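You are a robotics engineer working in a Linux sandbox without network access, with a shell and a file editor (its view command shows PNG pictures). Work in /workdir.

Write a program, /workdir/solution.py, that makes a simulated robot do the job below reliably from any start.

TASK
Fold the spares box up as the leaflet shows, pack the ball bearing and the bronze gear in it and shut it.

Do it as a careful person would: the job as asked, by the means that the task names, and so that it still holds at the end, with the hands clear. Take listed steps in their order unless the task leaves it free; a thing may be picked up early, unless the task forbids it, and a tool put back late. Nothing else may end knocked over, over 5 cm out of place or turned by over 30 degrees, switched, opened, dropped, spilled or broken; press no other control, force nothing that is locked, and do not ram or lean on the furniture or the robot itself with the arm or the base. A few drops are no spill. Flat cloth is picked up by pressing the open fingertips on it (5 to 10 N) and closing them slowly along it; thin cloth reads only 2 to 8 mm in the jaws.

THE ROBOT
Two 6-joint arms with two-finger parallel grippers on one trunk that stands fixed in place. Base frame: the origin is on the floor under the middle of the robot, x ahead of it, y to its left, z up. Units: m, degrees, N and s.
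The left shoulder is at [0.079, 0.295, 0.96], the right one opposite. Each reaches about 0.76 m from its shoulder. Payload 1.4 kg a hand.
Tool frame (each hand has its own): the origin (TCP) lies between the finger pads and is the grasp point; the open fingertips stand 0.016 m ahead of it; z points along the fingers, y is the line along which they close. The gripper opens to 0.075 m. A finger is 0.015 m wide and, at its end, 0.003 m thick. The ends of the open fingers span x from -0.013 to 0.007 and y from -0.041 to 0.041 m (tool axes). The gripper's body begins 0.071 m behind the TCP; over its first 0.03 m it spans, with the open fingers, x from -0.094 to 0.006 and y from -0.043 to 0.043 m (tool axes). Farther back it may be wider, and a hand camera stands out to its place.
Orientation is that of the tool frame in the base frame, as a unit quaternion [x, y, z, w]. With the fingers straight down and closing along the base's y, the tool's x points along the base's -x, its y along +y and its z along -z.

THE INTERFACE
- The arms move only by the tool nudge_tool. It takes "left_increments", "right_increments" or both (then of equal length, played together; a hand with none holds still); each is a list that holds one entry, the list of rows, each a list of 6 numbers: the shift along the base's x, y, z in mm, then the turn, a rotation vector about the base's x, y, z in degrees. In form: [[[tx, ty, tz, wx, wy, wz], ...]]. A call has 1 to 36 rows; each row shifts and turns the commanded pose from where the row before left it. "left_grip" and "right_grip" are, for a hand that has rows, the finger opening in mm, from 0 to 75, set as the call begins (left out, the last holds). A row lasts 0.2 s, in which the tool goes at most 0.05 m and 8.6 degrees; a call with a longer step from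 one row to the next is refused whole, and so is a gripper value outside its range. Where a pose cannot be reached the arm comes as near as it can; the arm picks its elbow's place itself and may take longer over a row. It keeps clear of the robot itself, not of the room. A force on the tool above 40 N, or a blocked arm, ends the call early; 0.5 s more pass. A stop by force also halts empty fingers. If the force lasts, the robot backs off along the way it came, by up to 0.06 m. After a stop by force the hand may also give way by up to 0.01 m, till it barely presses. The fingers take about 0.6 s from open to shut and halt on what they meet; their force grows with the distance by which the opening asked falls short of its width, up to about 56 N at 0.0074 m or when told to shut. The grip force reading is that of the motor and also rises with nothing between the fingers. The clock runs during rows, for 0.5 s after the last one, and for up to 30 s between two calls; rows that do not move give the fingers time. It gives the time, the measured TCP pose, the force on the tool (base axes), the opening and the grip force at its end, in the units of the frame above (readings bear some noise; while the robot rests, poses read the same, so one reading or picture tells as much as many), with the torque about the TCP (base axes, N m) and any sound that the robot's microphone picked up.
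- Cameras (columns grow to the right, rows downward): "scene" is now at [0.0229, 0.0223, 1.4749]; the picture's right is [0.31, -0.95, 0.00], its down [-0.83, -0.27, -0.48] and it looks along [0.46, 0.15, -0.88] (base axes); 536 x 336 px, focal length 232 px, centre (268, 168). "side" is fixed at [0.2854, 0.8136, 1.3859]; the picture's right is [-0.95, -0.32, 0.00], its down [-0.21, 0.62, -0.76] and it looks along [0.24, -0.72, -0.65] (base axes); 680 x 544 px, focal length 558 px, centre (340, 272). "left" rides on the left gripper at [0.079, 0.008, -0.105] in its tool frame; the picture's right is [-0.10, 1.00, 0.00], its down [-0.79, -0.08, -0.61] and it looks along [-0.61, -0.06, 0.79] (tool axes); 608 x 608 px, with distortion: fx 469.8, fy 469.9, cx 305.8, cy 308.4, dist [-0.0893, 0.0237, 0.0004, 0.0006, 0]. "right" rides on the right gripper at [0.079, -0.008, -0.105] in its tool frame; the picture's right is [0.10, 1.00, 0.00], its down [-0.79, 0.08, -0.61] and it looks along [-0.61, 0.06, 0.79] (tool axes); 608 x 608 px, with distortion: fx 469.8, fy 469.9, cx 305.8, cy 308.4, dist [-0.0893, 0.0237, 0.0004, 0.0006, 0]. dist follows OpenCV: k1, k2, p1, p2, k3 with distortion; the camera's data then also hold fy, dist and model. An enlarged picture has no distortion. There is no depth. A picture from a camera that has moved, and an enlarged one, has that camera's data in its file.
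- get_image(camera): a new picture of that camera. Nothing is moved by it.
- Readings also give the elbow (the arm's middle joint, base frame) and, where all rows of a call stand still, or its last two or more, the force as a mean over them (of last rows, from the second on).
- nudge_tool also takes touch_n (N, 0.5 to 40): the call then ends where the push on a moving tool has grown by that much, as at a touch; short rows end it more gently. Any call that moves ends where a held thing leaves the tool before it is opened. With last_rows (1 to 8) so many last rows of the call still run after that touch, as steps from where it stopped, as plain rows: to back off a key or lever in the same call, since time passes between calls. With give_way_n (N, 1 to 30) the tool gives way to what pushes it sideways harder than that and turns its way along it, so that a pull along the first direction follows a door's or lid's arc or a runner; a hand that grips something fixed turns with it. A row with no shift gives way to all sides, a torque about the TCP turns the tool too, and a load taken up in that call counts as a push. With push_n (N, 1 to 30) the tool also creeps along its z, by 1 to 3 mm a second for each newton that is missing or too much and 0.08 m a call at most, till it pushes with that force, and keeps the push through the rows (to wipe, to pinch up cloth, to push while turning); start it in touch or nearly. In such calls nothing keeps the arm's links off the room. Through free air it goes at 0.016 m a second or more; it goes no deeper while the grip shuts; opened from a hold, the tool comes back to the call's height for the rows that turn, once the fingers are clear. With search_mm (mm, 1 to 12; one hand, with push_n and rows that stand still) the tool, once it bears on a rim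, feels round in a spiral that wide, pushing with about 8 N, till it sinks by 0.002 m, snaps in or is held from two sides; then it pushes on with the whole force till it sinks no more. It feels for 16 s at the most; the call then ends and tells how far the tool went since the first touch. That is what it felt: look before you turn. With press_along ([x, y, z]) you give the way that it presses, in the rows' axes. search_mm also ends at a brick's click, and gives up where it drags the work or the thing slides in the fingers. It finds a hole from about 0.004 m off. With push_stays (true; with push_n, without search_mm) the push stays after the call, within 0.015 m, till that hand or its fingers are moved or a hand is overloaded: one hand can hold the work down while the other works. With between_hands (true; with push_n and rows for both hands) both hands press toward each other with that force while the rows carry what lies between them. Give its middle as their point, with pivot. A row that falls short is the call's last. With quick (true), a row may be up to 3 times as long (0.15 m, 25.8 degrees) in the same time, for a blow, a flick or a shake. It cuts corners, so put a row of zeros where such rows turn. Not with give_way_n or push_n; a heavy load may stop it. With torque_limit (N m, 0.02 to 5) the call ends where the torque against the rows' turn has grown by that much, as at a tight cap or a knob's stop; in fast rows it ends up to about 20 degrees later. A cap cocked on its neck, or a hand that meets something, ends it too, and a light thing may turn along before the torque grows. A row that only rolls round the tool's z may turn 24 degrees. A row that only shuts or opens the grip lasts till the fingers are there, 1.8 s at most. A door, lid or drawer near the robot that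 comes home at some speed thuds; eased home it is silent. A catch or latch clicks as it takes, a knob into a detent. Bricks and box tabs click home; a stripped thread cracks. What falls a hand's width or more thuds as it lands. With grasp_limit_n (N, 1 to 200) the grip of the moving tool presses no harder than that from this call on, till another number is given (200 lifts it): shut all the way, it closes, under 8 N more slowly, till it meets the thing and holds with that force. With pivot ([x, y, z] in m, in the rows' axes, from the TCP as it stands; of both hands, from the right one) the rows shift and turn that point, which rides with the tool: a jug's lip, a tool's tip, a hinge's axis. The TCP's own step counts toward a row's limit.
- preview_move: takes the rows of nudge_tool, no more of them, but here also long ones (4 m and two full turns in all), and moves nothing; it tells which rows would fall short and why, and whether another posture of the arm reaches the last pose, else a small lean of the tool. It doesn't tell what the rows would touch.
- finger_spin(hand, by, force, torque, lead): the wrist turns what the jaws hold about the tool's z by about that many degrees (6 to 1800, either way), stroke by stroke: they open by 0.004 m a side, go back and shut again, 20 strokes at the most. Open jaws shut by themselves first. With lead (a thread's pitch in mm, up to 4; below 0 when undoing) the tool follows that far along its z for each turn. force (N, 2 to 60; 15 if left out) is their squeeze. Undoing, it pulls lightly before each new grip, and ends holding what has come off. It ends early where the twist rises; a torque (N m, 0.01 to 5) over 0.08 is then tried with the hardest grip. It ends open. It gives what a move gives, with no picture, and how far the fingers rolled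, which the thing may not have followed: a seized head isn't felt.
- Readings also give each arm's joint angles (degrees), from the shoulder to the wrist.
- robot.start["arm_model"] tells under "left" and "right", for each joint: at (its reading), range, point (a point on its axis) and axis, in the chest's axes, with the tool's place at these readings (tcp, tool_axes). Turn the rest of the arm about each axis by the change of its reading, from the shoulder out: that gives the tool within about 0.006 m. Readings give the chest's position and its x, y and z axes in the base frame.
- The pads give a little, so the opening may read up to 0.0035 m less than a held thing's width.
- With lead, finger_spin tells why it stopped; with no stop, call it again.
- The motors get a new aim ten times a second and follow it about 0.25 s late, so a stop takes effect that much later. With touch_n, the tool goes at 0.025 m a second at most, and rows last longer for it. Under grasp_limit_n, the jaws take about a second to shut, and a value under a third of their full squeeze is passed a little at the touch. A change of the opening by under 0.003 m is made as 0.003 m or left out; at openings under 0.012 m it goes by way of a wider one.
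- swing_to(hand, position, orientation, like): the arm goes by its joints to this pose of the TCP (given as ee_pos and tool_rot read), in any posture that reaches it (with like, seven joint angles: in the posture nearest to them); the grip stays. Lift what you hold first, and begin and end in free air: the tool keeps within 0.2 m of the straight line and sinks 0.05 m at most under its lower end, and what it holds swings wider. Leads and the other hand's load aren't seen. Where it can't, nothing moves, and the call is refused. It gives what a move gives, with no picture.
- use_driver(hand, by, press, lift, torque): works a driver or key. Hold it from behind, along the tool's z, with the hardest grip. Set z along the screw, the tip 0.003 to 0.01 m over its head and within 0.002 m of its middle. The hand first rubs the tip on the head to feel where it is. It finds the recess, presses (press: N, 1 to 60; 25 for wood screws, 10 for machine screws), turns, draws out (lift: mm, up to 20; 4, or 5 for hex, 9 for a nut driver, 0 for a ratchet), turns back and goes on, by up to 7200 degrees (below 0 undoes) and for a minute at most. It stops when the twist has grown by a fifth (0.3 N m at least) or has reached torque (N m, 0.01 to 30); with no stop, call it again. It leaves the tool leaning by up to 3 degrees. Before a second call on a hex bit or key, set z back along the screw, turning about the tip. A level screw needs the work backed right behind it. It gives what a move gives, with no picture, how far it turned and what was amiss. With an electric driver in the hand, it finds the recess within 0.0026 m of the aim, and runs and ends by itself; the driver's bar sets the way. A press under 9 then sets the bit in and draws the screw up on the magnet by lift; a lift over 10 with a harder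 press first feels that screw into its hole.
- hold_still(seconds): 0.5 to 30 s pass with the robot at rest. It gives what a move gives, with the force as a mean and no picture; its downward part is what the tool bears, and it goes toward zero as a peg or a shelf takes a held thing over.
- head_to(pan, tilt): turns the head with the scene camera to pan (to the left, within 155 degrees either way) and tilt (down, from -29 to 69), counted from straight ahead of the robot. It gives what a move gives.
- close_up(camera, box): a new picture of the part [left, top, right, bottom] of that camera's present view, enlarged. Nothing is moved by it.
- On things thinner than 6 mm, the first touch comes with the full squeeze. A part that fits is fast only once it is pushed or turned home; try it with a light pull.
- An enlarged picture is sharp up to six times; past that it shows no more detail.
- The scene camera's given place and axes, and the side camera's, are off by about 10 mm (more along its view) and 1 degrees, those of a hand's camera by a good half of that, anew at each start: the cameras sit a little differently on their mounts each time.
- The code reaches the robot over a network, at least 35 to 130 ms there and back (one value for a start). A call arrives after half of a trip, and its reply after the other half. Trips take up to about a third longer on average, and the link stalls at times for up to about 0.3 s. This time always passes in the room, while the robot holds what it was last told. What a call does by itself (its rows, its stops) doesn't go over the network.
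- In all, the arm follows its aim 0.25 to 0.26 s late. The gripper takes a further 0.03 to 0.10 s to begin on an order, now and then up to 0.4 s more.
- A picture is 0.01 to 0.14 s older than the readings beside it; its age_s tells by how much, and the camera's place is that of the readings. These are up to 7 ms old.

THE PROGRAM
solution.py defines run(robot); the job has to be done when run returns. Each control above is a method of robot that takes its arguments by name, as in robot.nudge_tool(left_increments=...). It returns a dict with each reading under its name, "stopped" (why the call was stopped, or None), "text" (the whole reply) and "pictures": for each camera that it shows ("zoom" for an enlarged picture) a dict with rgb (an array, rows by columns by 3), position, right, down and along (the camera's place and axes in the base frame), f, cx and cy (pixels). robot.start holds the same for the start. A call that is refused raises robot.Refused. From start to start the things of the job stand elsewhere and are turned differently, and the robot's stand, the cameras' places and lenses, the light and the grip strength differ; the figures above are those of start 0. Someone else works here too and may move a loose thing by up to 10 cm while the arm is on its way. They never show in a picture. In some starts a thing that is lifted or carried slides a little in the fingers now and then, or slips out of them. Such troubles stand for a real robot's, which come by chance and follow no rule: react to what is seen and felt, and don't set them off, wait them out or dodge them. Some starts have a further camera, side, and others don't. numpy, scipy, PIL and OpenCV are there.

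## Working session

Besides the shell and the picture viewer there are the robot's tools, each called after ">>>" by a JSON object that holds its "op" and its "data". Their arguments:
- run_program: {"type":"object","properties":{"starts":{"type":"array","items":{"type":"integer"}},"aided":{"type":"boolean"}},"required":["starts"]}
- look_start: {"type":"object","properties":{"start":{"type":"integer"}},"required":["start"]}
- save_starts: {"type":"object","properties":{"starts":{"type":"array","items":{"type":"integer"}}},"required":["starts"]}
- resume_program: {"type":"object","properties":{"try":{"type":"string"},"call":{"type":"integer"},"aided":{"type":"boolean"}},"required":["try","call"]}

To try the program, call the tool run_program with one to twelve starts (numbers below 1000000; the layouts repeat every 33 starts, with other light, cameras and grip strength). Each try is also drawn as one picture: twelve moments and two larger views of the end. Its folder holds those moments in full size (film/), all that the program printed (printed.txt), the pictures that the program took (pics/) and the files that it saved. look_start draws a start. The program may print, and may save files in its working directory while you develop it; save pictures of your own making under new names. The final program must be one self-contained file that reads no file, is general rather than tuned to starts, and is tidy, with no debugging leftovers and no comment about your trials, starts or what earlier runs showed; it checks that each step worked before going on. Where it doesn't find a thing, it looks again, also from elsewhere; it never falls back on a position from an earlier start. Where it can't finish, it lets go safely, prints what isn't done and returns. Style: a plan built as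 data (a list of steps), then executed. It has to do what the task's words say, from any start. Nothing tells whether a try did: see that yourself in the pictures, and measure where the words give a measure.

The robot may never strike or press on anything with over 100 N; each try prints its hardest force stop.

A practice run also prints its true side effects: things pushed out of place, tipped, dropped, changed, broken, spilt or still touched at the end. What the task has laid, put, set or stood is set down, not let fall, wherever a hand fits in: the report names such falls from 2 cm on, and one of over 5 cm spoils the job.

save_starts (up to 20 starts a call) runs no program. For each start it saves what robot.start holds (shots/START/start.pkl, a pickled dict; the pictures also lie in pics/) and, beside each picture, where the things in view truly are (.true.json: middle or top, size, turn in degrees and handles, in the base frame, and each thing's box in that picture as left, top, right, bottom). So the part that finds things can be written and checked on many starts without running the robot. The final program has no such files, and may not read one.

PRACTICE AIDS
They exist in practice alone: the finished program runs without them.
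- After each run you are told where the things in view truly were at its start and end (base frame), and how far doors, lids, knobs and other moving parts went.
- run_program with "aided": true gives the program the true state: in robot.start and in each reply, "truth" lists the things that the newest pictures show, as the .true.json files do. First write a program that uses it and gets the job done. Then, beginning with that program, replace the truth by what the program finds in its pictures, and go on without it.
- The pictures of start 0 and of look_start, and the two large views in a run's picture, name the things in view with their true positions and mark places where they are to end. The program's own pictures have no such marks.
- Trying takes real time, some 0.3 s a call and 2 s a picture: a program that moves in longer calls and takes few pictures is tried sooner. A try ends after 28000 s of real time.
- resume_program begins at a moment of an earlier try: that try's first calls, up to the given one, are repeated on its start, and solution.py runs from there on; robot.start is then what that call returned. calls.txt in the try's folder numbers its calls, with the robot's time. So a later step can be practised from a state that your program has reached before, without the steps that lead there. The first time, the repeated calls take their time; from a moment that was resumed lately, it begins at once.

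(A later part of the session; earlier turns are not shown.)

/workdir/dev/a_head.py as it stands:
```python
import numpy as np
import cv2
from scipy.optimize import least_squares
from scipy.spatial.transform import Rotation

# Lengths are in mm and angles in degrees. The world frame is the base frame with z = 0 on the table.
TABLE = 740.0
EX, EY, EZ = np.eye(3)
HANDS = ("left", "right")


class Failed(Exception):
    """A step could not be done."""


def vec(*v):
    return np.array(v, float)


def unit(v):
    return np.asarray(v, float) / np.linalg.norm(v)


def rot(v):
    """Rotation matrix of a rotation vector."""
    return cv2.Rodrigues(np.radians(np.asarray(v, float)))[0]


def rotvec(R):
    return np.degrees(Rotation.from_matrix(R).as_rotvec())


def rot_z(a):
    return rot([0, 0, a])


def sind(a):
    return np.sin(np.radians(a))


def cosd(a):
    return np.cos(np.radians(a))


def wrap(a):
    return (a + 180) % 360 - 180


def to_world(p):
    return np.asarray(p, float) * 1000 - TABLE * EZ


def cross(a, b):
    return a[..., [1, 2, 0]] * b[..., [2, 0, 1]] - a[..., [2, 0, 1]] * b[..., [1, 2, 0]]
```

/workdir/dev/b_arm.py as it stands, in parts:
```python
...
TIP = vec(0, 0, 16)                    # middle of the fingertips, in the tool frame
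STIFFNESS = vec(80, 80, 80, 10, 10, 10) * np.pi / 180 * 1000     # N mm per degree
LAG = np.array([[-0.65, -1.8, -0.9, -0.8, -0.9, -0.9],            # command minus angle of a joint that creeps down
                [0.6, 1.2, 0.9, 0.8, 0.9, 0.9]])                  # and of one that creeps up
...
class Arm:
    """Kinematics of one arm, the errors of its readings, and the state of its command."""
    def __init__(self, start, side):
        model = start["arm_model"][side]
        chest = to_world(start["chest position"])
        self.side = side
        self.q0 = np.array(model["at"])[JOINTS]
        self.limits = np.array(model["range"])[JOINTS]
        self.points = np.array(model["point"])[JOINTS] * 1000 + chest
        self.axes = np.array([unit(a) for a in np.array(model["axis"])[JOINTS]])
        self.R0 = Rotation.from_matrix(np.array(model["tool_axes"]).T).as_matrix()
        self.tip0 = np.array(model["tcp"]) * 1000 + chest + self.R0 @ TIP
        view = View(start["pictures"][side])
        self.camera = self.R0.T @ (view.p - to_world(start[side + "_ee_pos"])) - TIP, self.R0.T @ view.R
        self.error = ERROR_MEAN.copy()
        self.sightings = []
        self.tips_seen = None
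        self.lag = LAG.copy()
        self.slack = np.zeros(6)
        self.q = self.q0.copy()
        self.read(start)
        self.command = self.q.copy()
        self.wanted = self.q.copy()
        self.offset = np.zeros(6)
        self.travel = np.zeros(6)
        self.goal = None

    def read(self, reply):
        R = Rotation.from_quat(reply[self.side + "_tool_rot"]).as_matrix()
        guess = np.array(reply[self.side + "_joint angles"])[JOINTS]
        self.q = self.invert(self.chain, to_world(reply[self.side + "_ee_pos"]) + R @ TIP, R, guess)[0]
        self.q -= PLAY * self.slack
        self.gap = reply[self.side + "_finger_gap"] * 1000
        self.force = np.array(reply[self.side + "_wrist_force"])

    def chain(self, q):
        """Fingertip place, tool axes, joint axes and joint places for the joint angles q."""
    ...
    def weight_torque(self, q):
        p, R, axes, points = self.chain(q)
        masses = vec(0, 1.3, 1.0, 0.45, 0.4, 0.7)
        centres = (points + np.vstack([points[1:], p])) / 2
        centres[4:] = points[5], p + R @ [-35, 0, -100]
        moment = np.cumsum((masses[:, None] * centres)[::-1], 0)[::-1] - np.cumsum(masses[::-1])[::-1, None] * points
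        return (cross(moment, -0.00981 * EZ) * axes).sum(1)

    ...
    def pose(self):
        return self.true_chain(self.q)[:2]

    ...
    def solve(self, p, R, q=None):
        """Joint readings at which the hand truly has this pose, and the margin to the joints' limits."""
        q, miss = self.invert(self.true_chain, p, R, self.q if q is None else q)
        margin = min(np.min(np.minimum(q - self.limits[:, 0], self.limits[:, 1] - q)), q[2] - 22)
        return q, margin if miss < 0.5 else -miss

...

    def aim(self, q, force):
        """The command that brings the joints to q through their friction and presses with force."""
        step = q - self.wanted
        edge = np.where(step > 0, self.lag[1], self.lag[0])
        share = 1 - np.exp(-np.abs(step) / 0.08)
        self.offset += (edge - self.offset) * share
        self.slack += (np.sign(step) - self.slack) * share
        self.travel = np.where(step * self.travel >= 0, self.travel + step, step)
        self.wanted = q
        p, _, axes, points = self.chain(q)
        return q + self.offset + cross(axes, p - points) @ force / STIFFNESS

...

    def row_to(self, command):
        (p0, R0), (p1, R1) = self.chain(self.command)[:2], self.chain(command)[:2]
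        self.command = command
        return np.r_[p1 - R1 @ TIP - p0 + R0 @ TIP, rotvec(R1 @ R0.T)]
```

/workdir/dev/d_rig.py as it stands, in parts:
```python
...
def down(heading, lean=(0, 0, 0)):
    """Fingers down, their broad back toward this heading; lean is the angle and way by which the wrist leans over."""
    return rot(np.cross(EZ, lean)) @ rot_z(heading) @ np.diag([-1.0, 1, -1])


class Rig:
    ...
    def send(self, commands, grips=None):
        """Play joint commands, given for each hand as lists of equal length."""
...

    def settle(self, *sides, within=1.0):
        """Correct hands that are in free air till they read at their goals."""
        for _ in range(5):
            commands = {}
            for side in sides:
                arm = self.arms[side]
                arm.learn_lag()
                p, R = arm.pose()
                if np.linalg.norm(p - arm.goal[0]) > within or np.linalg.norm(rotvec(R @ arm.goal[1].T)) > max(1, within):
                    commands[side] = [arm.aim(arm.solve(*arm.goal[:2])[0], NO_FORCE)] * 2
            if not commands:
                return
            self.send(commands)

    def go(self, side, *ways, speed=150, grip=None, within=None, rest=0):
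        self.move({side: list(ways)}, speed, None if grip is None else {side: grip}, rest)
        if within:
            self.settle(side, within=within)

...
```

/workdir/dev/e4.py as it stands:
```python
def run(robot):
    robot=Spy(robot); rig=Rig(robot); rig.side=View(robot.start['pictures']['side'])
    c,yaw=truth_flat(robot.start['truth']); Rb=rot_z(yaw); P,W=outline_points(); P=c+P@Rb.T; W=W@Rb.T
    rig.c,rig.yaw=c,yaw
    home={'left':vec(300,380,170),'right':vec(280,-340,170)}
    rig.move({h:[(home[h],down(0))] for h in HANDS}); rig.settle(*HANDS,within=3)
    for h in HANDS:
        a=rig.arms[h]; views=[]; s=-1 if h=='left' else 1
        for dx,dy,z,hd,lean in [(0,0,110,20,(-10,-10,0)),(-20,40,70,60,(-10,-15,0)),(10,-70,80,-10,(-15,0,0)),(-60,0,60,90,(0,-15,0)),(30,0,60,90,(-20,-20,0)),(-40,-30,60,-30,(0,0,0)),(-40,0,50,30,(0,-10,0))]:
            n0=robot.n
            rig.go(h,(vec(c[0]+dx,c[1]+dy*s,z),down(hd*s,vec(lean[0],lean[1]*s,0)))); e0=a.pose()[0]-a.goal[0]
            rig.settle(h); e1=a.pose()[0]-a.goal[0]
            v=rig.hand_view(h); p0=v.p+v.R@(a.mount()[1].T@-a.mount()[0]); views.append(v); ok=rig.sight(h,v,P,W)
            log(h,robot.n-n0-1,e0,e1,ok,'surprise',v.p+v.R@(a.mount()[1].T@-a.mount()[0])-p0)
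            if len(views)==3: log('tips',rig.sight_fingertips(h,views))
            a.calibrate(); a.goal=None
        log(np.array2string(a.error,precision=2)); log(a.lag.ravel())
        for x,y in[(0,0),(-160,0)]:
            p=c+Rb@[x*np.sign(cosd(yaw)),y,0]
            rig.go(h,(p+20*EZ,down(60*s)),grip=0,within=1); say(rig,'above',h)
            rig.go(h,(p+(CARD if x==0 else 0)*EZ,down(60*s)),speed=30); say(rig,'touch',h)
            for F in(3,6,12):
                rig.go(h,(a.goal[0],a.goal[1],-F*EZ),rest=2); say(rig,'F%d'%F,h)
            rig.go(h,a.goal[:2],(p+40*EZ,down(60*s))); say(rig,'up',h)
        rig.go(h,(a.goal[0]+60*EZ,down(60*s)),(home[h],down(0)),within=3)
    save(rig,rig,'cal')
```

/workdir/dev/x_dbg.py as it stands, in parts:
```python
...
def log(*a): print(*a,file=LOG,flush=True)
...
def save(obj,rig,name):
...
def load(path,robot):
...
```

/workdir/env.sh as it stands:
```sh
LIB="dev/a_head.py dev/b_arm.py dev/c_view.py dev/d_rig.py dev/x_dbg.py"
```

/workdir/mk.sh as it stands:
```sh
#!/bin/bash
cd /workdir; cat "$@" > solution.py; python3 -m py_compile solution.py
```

```bash
cd /workdir; ./L 5; cat > an18.py <<'E'
import pickle,glob
for f in 'a_head','b_arm','c_view','d_rig': exec(open(f'dev/{f}.py').read())
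np.set_printoptions(precision=2,suppress=True,linewidth=200)
for s in (9,18):
  D=pickle.load(open(f'runs/011_start{s}/d.pkl','rb')); d=pickle.load(open(f'shots/{s}/start.pkl','rb'))
  for h in HANDS:
    a=Arm(d,h); R=[]
    for x in D:
        q0,q,c,w=x[h]; p,Rr,A,P=a.chain(q); J=np.vstack([np.cross(A,p-Rr@TIP-P).T*np.pi/180,A.T]); Ji=np.linalg.inv(J); g=a.weight_torque(q)
        for j in range(6):
            if abs(q[j]-q0[j])>0.3: R.append((j,np.sign(q[j]-q0[j]),g[j],Ji[j],c[j]-q[j]))
    print(s,h,len(R),'g mean',np.array([np.mean([r[2] for r in R if r[0]==j]) for j in range(6)]))
    for name in('cw','cw d','cw g','cw g v','cw g v d'):
        A=[];B=[]
        for j,sg,g,Ji,y in R:
            e=np.eye(6)[j]; A.append(np.r_[e,e*sg,e*g*('g' in name),e*sg*abs(g)*('v' in name),Ji*('d' in name)]); B.append(y)
        A=np.array(A);B=np.array(B); pri=np.r_[[1]*12,[.5]*12,[5]*3,[1]*3]
        x=np.linalg.solve(A.T@A/.04+np.diag(1/pri**2),A.T@B/.04); e=B-A@x; jj=np.array([r[0] for r in R])
        print('  ',name.ljust(9),np.array([e[jj==j].std() for j in range(6)]),*([x[:6],x[6:12]] if name=='cw' else ['\n        ',x[:6],x[6:12],x[12:18],x[18:24],x[24:]] if name=='cw g v d' else []))
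E
python3 an18.py
```

```text
/workdir/runs/011_start9
9 left 379 g mean [ 0.    9.    4.71  0.22  0.1  -0.01]
   cw        [0.1  0.3  0.29 0.24 0.16 0.12] [ 0.03 -0.11 -0.22 -0.12  0.02 -0.01] [0.59 1.56 0.92 0.84 0.9  0.82]
   cw d      [0.11 0.29 0.28 0.22 0.16 0.12]
   cw g      [0.1  0.3  0.28 0.23 0.15 0.12]
   cw g v    [0.1  0.18 0.28 0.23 0.14 0.12]
   cw g v d  [0.11 0.18 0.28 0.22 0.15 0.12] 
         [ 0.12  0.08 -0.7   0.02 -0.07 -0.03] [0.59 0.51 0.53 0.84 0.86 0.82] [ 0.   -0.04  0.1  -0.13 -0.42 -0.06] [ 0.    0.11  0.08  0.03  0.31 -0.01] [ 0.31  0.9  -1.16  0.15  0.04  0.11]
9 right 371 g mean [ 0.    9.05  4.75  0.13  0.05 -0.  ]
   cw        [0.09 0.25 0.28 0.36 0.15 0.16] [-0.15 -0.28 -0.08 -0.09 -0.16 -0.2 ] [0.68 1.5  0.97 0.65 0.92 0.87]
   cw d      [0.08 0.25 0.26 0.31 0.15 0.17]
   cw g      [0.09 0.25 0.27 0.35 0.14 0.16]
   cw g v    [0.09 0.16 0.27 0.34 0.14 0.16]
   cw g v d  [0.08 0.16 0.26 0.3  0.14 0.17] 
         [-0.13 -0.28 -0.3  -0.1   0.36 -0.02] [0.68 0.64 0.95 0.54 0.9  0.88] [ 0.   -0.01  0.06  0.16 -0.44 -0.13] [ 0.    0.09  0.    0.49  0.16 -0.04] [-0.24  1.22 -0.3   0.46  0.21  0.18]
18 left 389 g mean [ 0.    8.99  4.71  0.2   0.09 -0.01]
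   cw        [0.13 0.32 0.37 0.27 0.15 0.13] [ 0.07 -0.05 -0.28 -0.15 -0.04  0.05] [0.54 1.53 0.88 0.93 0.94 0.74]
   cw d      [0.13 0.31 0.35 0.26 0.15 0.13]
   cw g      [0.13 0.31 0.36 0.27 0.14 0.13]
   cw g v    [0.13 0.19 0.36 0.27 0.14 0.13]
   cw g v d  [0.13 0.18 0.34 0.26 0.14 0.13] 
         [ 0.12  0.12 -0.82  0.32 -0.14  0.06] [ 0.54  0.41 -0.05  0.87  0.92  0.74] [ 0.   -0.03  0.06 -0.05 -0.43 -0.07] [0.   0.12 0.2  0.28 0.22 0.01] [ 0.37  0.65 -1.86  0.12 -0.1   0.05]
18 right 378 g mean [ 0.    9.13  4.75  0.13  0.06 -0.  ]
   cw        [0.11 0.31 0.27 0.29 0.15 0.13] [-0.11 -0.15 -0.22  0.07 -0.1  -0.19] [0.52 1.49 0.87 0.76 1.05 0.75]
   cw d      [0.11 0.3  0.25 0.26 0.15 0.15]
   cw g      [0.11 0.3  0.26 0.29 0.14 0.13]
   cw g v    [0.11 0.15 0.26 0.29 0.14 0.13]
   cw g v d  [0.11 0.15 0.25 0.25 0.14 0.15] 
         [-0.05 -0.18 -0.22  0.21  0.36 -0.24] [0.53 0.32 0.47 0.73 1.05 0.75] [ 0.   -0.01 -0.02  0.19 -0.65 -0.09] [ 0.    0.13  0.08  0.1  -0.17 -0.08] [-0.39  0.79 -0.94  0.4   0.21 -0.08]
```

```bash
cd /workdir; python3 - <<'E'
s=open('dev/b_arm.py').read()
a=s.index("LAG = np.array"); b=s.index("PLAY =")
s=s[:a]+"""SAG = vec(0, -0.15, -0.2, -0.05, -0.05, -0.08)                    # middle of the band in which friction holds a joint
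FRICTION = vec(0.58, 0.48, 0.45, 0.8, 0.93, 0.8)                  # half its width, which grows with the joint's load
FRICTION_PER_LOAD = vec(0, 0.115, 0.1, 0, 0, 0)
"""+s[b:]
s=s.replace("self.lag = LAG.copy()","self.sag = SAG.copy()").replace("        self.travel = np.zeros(6)\n        self.goal","        self.goal")
a=s.index("    def aim("); b=s.index("    def row_to")
s=s[:a]+'''    def friction(self, q):
        return FRICTION + FRICTION_PER_LOAD * np.abs(self.weight_torque(q))

    def aim(self, q, force):
        """The command that brings the joints on to q through their friction and presses with force."""
        step = q - self.wanted
        share = 1 - np.exp(-np.abs(step) / 0.08)
        self.offset += (self.sag + np.sign(step) * self.friction(q) - self.offset) * share
        self.slack += (np.sign(step) - self.slack) * share
        self.wanted = q
        p, _, axes, points = self.chain(q)
        return q + self.offset + cross(axes, p - points) @ force / STIFFNESS

    def learn_sag(self):
        """After a free move: learn from how far the moving joints stayed behind their command."""
        self.offset = self.command - self.q
        surprise = self.offset - self.sag - np.sign(self.slack) * self.friction(self.q)
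        self.sag += 0.12 * np.clip(surprise, -0.5, 0.5) * (np.abs(self.slack) > 0.95)
        self.wanted = self.q.copy()

    def correct(self, q):
        """The command that takes up the last small way to q."""
        p, _, axes, points = self.chain(q)
        step = q - self.q
        way = np.sign(step) * (np.linalg.norm(cross(axes, p - points), axis=1) * np.radians(np.abs(step)) > 0.35)
        edge = self.sag + way * (self.friction(q) - 0.08)
        self.offset = self.command - self.q
        self.offset = np.where((edge - self.offset) * way > 0, edge, self.offset)
        self.slack = np.where(way != 0, way, self.slack)
        self.wanted = q
        return self.q + step * np.abs(way) + self.offset

'''+s[b:]
open('dev/b_arm.py','w').write(s)
s=open('dev/d_rig.py').read()
a=s.index("    def settle("); b=s.index("    def go(")
s=s[:a]+'''    def settle(self, *sides, within=1.2):
        """Correct hands that are in free air till they read at their goals."""
        for side in sides:
            self.arms[side].learn_sag()
        for _ in range(6):
            commands = {}
            for side in sides:
                arm = self.arms[side]
                if np.linalg.norm(arm.pose()[0] - arm.goal[0]) > within:
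                    q0, q1 = arm.command, arm.correct(arm.solve(*arm.goal[:2])[0])
                    commands[side] = [q0 + (q1 - q0) * t for t in (0.75, 0.93, 1)]
            if not commands:
                break
            self.send(commands)
        for side in sides:
            arm = self.arms[side]
            arm.wanted, arm.offset = arm.q.copy(), arm.command - arm.q

'''+s[b:]
open('dev/d_rig.py','w').write(s)
s=open('dev/e4.py').read()
a=s.index("        for x,y in[(0,0)"); b=s.index("        rig.go(h,(a.goal[0]+60")
s=s[:a]+"        rig.go(h,(home[h],down(0)),within=3)\n    save(rig,rig,'cal')\n"
s=s.replace("log(a.lag.ravel())","log(a.sag*10)")
open('dev/e4.py','w').write(s)
E
. env.sh; ./mk.sh $LIB dev/e4.py
```

```text
(no output)
```

>>> {"op": "run_program", "data": {"starts": [6], "aided": true}}

```text
start 6: the program ran to its end; ended at 92 s after 56 calls; force stops 0; side effects: none; picture: runs/012_start6/film.png
truly, at the start (base frame, m): spares box middle [0.448, 0.044, 0.741], turned -16.0 degrees; ball bearing middle [0.58, -0.178, 0.749], turned -97.0 degrees; spares box inside top [0.449, 0.046, 0.743], turned -16.0 degrees; bronze gear middle [0.361, -0.182, 0.748], turned 30.0 degrees; spares box left side middle [0.353, 0.072, 0.741], turned to 0.0 degrees (shut 90.0, open 0.0); spares box left back ear middle [0.382, 0.167, 0.741], turned to 0.0 degrees (shut 90.0, open 0.0); spares box inner wall middle [0.406, -0.101, 0.741], turned to 0.0 degrees (shut 90.0, open 0.0); spares box left front ear middle [0.325, -0.026, 0.741], turned to -0.0 degrees (shut 90.0, open 0.0); spares box wall top middle [0.413, -0.076, 0.741], turned to -0.0 degrees (shut 90.0, open 0.0); spares box front wall middle [0.42,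 -0.051, 0.741], turned to -0.0 degrees (shut 90.0, open 0.0); spares box back wall middle [0.477, 0.139, 0.741], turned to -0.0 degrees (shut 90.0, open 0.0); spares box left lid wing middle [0.419, 0.257, 0.741], turned to 0.0 degrees (shut 90.0, open 0.0); spares box right front ear middle [0.515, -0.082, 0.741], turned to -0.0 degrees (shut 90.0, open 0.0); spares box lid middle [0.503, 0.229, 0.741], turned to 0.0 degrees (shut 90.0, open 0.0); spares box right side middle [0.544, 0.016, 0.741], turned to 0.0 degrees (shut 90.0, open 0.0); spares box right back ear middle [0.571, 0.111, 0.741], turned to 0.0 degrees (shut 90.0, open 0.0)
truly, at the end (base frame, m): spares box middle [0.448, 0.044, 0.741], turned -16.0 degrees; ball bearing middle [0.58, -0.178, 0.749], turned -97.0 degrees; spares box inside top [0.449, 0.046, 0.743], turned -16.0 degrees; bronze gear middle [0.361, -0.182, 0.748], turned 30.0 degrees; spares box left lid wing middle [0.419, 0.257, 0.741], turned to 0.0 degrees (shut 90.0, open 0.0); priming bung middle [0.33, 0.605, 0.756], turned -90.0 degrees; spares box left back ear middle [0.382, 0.167, 0.741], turned to 0.0 degrees (shut 90.0, open 0.0); spares box lid flap middle [0.529, 0.315, 0.741], turned to 0.0 degrees (shut 90.0, open 0.0); spares box lid middle [0.503, 0.229, 0.741], turned to 0.0 degrees (shut 90.0, open 0.0); black thumb nut middle [0.395, 0.635, 0.747], turned -90.0 degrees; spares box inner wall middle [0.406, -0.101, 0.741], turned to 0.0 degrees (shut 90.0, open 0.0); spares box wall top middle [0.413, -0.076, 0.741], turned to -0.0 degrees (shut 90.0, open 0.0); pump vane middle [0.54, 0.568, 0.758], turned 0.0 degrees; spares box back wall middle [0.477, 0.139, 0.741], turned to -0.0 degrees (shut 90.0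, open 0.0); spares box left front ear middle [0.325, -0.026, 0.741], turned to -0.0 degrees (shut 90.0, open 0.0); spares box left side middle [0.353, 0.072, 0.741], turned to 0.0 degrees (shut 90.0, open 0.0)
truly, parts that move: spares box left side turns from 90 (shut) to 0 (open) degrees: 0 at the start, 0 to 0 on the way, 0 at the end; spares box left back ear turns from 90 (shut) to 0 (open) degrees: 0 at the start, 0 to 0 on the way, 0 at the end; spares box inner wall turns from 90 (shut) to 0 (open) degrees: 0 at the start, 0 to 0 on the way, 0 at the end; spares box left front ear turns from 90 (shut) to 0 (open) degrees: -0 at the start, -0 to -0 on the way, -0 at the end; spares box wall top turns from 90 (shut) to 0 (open) degrees: -0 at the start, -0 to -0 on the way, -0 at the end; spares box front wall turns from 90 (shut) to 0 (open) degrees: -0 at the start, -0 to -0 on the way, -0 at the end; spares box back wall turns from 90 (shut) to 0 (open) degrees: -0 at the start, -0 to -0 on the way, -0 at the end; spares box left lid wing turns from 90 (shut) to 0 (open) degrees: 0 at the start, 0 to 0 on the way, 0 at the end
```

```bash
cd /workdir; ./L
```

```text
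/workdir/runs/012_start6
left 4 [ 1.6 -0.1 -0.4] [-0.6 -0.1 -1. ] True surprise [ -1.7  -0.9 -16.2]
left 2 [-1.2  1.4 -1.9] [-0.2  0.2 -0.9] True surprise [ 0.2  1.4 -0.9]
left 2 [-1.5 -0.1 -1.9] [0.2 0.1 0. ] True surprise [1.  0.7 0. ]
tips True
left 1 [ 0.5 -0.2 -0.6] [ 0.5 -0.2 -0.6] True surprise [0.5 1.  0.7]
left 4 [-1.   1.2 -2.3] [-0.2  0.4 -0.2] True surprise [ 2.  -0.6  0.6]
left 1 [-0.6  0.6 -0.7] [-0.6  0.6 -0.7] True surprise [ 0.1 -0.8  0.4]
left 1 [ 0.5 -0.9  0.2] [ 0.5 -0.9  0.2] True surprise [0.2 1.4 0.2]
[-0.22 -0.09  0.15 -0.73 -2.93  2.94  0.    0.06  0.2   0.23  1.16  0.48  1.76  4.83 -2.07  0.11 -1.53  0.52  1.08 -0.28  8.99 -0.19  0.59  0.09]
[-0.2 -2.7 -1.7 -0.9 -1.2 -0.3]
right 5 [ 0.9 -0.2 -1.9] [0.2 0.2 1. ] True surprise [ 5.  16.4 -0.1]
right 4 [ 2.5  1.4 11.2] [-0.2 -0.8 -0.4] True surprise [-2.7  5.2  3.4]
right 4 [-1.5 -1.  -2. ] [ 0.6 -0.1  0.1] True surprise [1.1 1.  0.4]
tips True
right 3 [ 2.   0.4 -1.7] [-0.4  0.2 -0.1] True surprise [ 0.6 -3.8  2.7]
right 5 [-0.6 -0.7 -0.8] [-0.4  0.6 -0.2] True surprise [-0.1 -2.   2.3]
right 1 [ 0.5 -0.1 -0.5] [ 0.5 -0.1 -0.5] True surprise [-0.4  1.6 -0.7]
right 1 [-0.4 -0.3 -0.1] [-0.4 -0.3 -0.1] True surprise [-1.6 -1.6  0.6]
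[  0.26   0.24  -0.62  -3.44   1.14  -0.17  -0.     0.04  -0.03   0.62   0.85   0.48 -15.34  -3.73  -2.95   0.08  -1.25   0.59  -9.36  -1.29   0.8   -0.9    0.08  -0.48]
[ 0.2 -2.3 -2.4 -0.2 -0.2 -0.1]
== saved cal at call 56
```

```bash
cd /workdir; ls; cat env.sh mk.sh L; ls dev runs; wc -l dev/*.py
```

```text
L
__pycache__
an1.py
an10.py
an11.py
an12.py
an13.py
an14.py
an15.py
an16.py
an17.py
an18.py
an2.py
an3.py
an4.py
an5.py
an6.py
an7.py
an8.py
an9.py
calib.pkl
dev
env.sh
mk.sh
mont.py
pics
plot.py
runs
shots
solution.py
start0
LIB="dev/a_head.py dev/b_arm.py dev/c_view.py dev/d_rig.py dev/x_dbg.py"
#!/bin/bash
cd /workdir; cat "$@" > solution.py; python3 -m py_compile solution.py
#!/bin/bash
d=$(ls -d /workdir/runs/* | tail -${2:-1} | head -1); echo $d; cat $d/log.txt | tail -${1:-60} | cut -c1-190
dev:
a_head.py
b_arm.py
base.py
c_view.py
d_rig.py
e1.py
e2.py
e3.py
e4.py
e5.py
e6.py
e7.py
vis0.py
x_dbg.py

runs:
002_start0
003_start2
004_start2
005_start3
006_start13
006_start3
007_start3
008_start3
009_start6
010_start6
011_start18
011_start9
012_start6
   56 dev/a_head.py
  167 dev/b_arm.py
   71 dev/base.py
  126 dev/c_view.py
  136 dev/d_rig.py
   17 dev/e1.py
   11 dev/e2.py
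   16 dev/e3.py
   19 dev/e4.py
   12 dev/e5.py
   15 dev/e6.py
   22 dev/e7.py
   57 dev/vis0.py
   73 dev/x_dbg.py
  798 total
```

```bash
cd /workdir; cat dev/a_head.py dev/b_arm.py
```

```text
import numpy as np
import cv2
from scipy.optimize import least_squares
from scipy.spatial.transform import Rotation

# Lengths are in mm and angles in degrees. The world frame is the base frame with z = 0 on the table.
TABLE = 740.0
EX, EY, EZ = np.eye(3)
HANDS = ("left", "right")


class Failed(Exception):
    """A step could not be done."""


def vec(*v):
    return np.array(v, float)


def unit(v):
    return np.asarray(v, float) / np.linalg.norm(v)


def rot(v):
    """Rotation matrix of a rotation vector."""
    return cv2.Rodrigues(np.radians(np.asarray(v, float)))[0]


def rotvec(R):
    return np.degrees(Rotation.from_matrix(R).as_rotvec())


def rot_z(a):
    return rot([0, 0, a])


def sind(a):
    return np.sin(np.radians(a))


def cosd(a):
    return np.cos(np.radians(a))


def wrap(a):
    return (a + 180) % 360 - 180


def to_world(p):
    return np.asarray(p, float) * 1000 - TABLE * EZ


def cross(a, b):
    return a[..., [1, 2, 0]] * b[..., [2, 0, 1]] - a[..., [2, 0, 1]] * b[..., [1, 2, 0]]


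# ---------------------------------------------------------------- arms

JOINTS = [0, 1, 3, 4, 5, 6]
TIP = vec(0, 0, 16)                    # middle of the fingertips, in the tool frame
STIFFNESS = vec(80, 80, 80, 10, 10, 10) * np.pi / 180 * 1000     # N mm per degree
SAG = vec(0, -0.15, -0.2, -0.05, -0.05, -0.08)                    # middle of the band in which friction holds a joint
FRICTION = vec(0.58, 0.48, 0.45, 0.8, 0.93, 0.8)                  # half its width, which grows with the joint's load
FRICTION_PER_LOAD = vec(0, 0.115, 0.1, 0, 0, 0)
PLAY = vec(0.16, 0.04, 0, 0.05, 0.1, 0.12)                        # how far a link trails its motor
# Error model: joint offsets, joint flex under weight, shift and tilt of the shoulder, shift and tilt of the camera.
ERROR_MEAN = np.r_[[0] * 6, 0, 0, 0.1, 0.6, 1.0, 0.5, 0, 0, 0, 0, -1.2, 0, [0] * 6]
ERROR_SIGMA = np.r_[1, 1, 1, 1.5, 2, 2, 0.01, 0.1, 0.2, 0.4, 0.4, 0.5, 12, 12, 6, 0.4, 0.4, 1.5, 5, 5, 5, 0.7, 0.7, 0.7]


class Arm:
    """Kinematics of one arm, the errors of its readings, and the state of its command."""

    def __init__(self, start, side):
        model = start["arm_model"][side]
        chest = to_world(start["chest position"])
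        self.side = side
        self.q0 = np.array(model["at"])[JOINTS]
        self.limits = np.array(model["range"])[JOINTS]
        self.points = np.array(model["point"])[JOINTS] * 1000 + chest
        self.axes = np.array([unit(a) for a in np.array(model["axis"])[JOINTS]])
        self.R0 = Rotation.from_matrix(np.array(model["tool_axes"]).T).as_matrix()
        self.tip0 = np.array(model["tcp"]) * 1000 + chest + self.R0 @ TIP
        view = View(start["pictures"][side])
        self.camera = self.R0.T @ (view.p - to_world(start[side + "_ee_pos"])) - TIP, self.R0.T @ view.R
        self.error = ERROR_MEAN.copy()
        self.sightings = []
        self.tips_seen = None
        self.sag = SAG.copy()
        self.slack = np.zeros(6)
        self.q = self.q0.copy()
        self.read(start)
        self.command = self.q.copy()
        self.wanted = self.q.copy()
        self.offset = np.zeros(6)
        self.goal = None

    def read(self, reply):
        R = Rotation.from_quat(reply[self.side + "_tool_rot"]).as_matrix()
        guess = np.array(reply[self.side + "_joint angles"])[JOINTS]
        self.q = self.invert(self.chain, to_world(reply[self.side + "_ee_pos"]) + R @ TIP, R, guess)[0]
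        self.q -= PLAY * self.slack
        self.gap = reply[self.side + "_finger_gap"] * 1000
        self.force = np.array(reply[self.side + "_wrist_force"])

    def chain(self, q):
        """Fingertip place, tool axes, joint axes and joint places for the joint angles q."""
        R, t = np.eye(3), np.zeros(3)
        axes, points = np.empty((6, 3)), np.empty((6, 3))
        for i in range(6):
            axes[i], points[i] = R @ self.axes[i], R @ self.points[i] + t
            R = R @ rot(self.axes[i] * (q[i] - self.q0[i]))
            t = points[i] - R @ self.points[i]
        return R @ self.tip0 + t, R @ self.R0, axes, points

    def weight_torque(self, q):
        p, R, axes, points = self.chain(q)
        masses = vec(0, 1.3, 1.0, 0.45, 0.4, 0.7)
        centres = (points + np.vstack([points[1:], p])) / 2
        centres[4:] = points[5], p + R @ [-35, 0, -100]
        moment = np.cumsum((masses[:, None] * centres)[::-1], 0)[::-1] - np.cumsum(masses[::-1])[::-1, None] * points
        return (cross(moment, -0.00981 * EZ) * axes).sum(1)

    def true_chain(self, q, error=None, torque=None):
        """As chain, but where the arm truly is when it reads q."""
        e = self.error if error is None else error
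        torque = self.weight_torque(q) if torque is None else torque
        p, R, axes, points = self.chain(q + e[:6] + e[6:12] * torque)
        tilt, foot = rot(e[15:18]), self.points[0]
        return (tilt @ (p - foot) + foot + e[12:15], tilt @ R, axes @ tilt.T,
                (points - foot) @ tilt.T + foot + e[12:15])

    def pose(self):
        return self.true_chain(self.q)[:2]

    def invert(self, chain, p, R, q):
        q = np.array(q, float)
        for _ in range(40):
            pq, Rq, axes, points = chain(q)
            miss = np.r_[p - pq, 200 * np.radians(rotvec(R @ Rq.T))]
            if np.linalg.norm(miss) < 0.03:
                break
            J = np.vstack([cross(axes, pq - points).T, 200 * axes.T])
            step = np.degrees(np.linalg.solve(J.T @ J + 20 * np.eye(6), J.T @ miss))
            q = np.clip(q + step * min(1, 25 / np.abs(step).max()), *self.limits.T)
        return q, np.linalg.norm(miss)

    def solve(self, p, R, q=None):
        """Joint readings at which the hand truly has this pose, and the margin to the joints' limits."""
        q, miss = self.invert(self.true_chain, p, R, self.q if q is None else q)
        margin = min(np.min(np.minimum(q - self.limits[:, 0], self.limits[:, 1] - q)), q[2] - 22)
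        return q, margin if miss < 0.5 else -miss

    def mount(self, error=None):
        e = self.error if error is None else error
        return self.camera[0] + e[18:21], rot(e[21:24]) @ self.camera[1]

    def camera_pose(self, q, error=None, torque=None):
        p, R = self.true_chain(q, error, torque)[:2]
        offset, turn = self.mount(error)
        return p + R @ offset, R @ turn

    def joints_of(self, view):
        """The joint readings that belong to a picture of this arm's camera."""
        R = view.R @ self.camera[1].T
        return self.invert(self.chain, view.p - R @ self.camera[0], R, self.q)[0] - PLAY * self.slack

    def calibrate(self):
        """Fit the error model to the camera poses and fingertips seen so far."""
        torques = [self.weight_torque(q) for q, *_ in self.sightings]
        lever = self.camera[1].T @ -self.camera[0]

        def misses(e):
            out = [(e - ERROR_MEAN) / ERROR_SIGMA]
            for (q, p, R, weight), torque in zip(self.sightings, torques):
                pc, Rc = self.camera_pose(q, e, torque)
                out.append(weight @ np.r_[R.T @ (pc + Rc @ lever - p) - lever, rotvec(R.T @ Rc)])
            if self.tips_seen is not None:
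                view, corners, pixels = self.tips_seen
                offset, turn = self.mount(e)
                out.append((view.pixels((corners - offset) @ turn) - pixels).ravel() / 0.6)
            return np.concatenate(out)

        self.error = least_squares(misses, self.error, x_scale=ERROR_SIGMA, loss="soft_l1", f_scale=2.5, max_nfev=8).x

    def friction(self, q):
        return FRICTION + FRICTION_PER_LOAD * np.abs(self.weight_torque(q))

    def aim(self, q, force):
        """The command that brings the joints on to q through their friction and presses with force."""
        step = q - self.wanted
        share = 1 - np.exp(-np.abs(step) / 0.08)
        self.offset += (self.sag + np.sign(step) * self.friction(q) - self.offset) * share
        self.slack += (np.sign(step) - self.slack) * share
        self.wanted = q
        p, _, axes, points = self.chain(q)
        return q + self.offset + cross(axes, p - points) @ force / STIFFNESS

    def learn_sag(self):
        """After a free move: learn from how far the moving joints stayed behind their command."""
        self.offset = self.command - self.q
        surprise = self.offset - self.sag - np.sign(self.slack) * self.friction(self.q)
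        self.sag += 0.12 * np.clip(surprise, -0.5, 0.5) * (np.abs(self.slack) > 0.95)
        self.wanted = self.q.copy()

    def correct(self, q):
        """The command that takes up the last small way to q."""
        p, _, axes, points = self.chain(q)
        step = q - self.q
        way = np.sign(step) * (np.linalg.norm(cross(axes, p - points), axis=1) * np.radians(np.abs(step)) > 0.35)
        edge = self.sag + way * (self.friction(q) - 0.08)
        self.offset = self.command - self.q
        self.offset = np.where((edge - self.offset) * way > 0, edge, self.offset)
        self.slack = np.where(way != 0, way, self.slack)
        self.wanted = q
        return self.q + step * np.abs(way) + self.offset

    def row_to(self, command):
        (p0, R0), (p1, R1) = self.chain(self.command)[:2], self.chain(command)[:2]
        self.command = command
        return np.r_[p1 - R1 @ TIP - p0 + R0 @ TIP, rotvec(R1 @ R0.T)]
```

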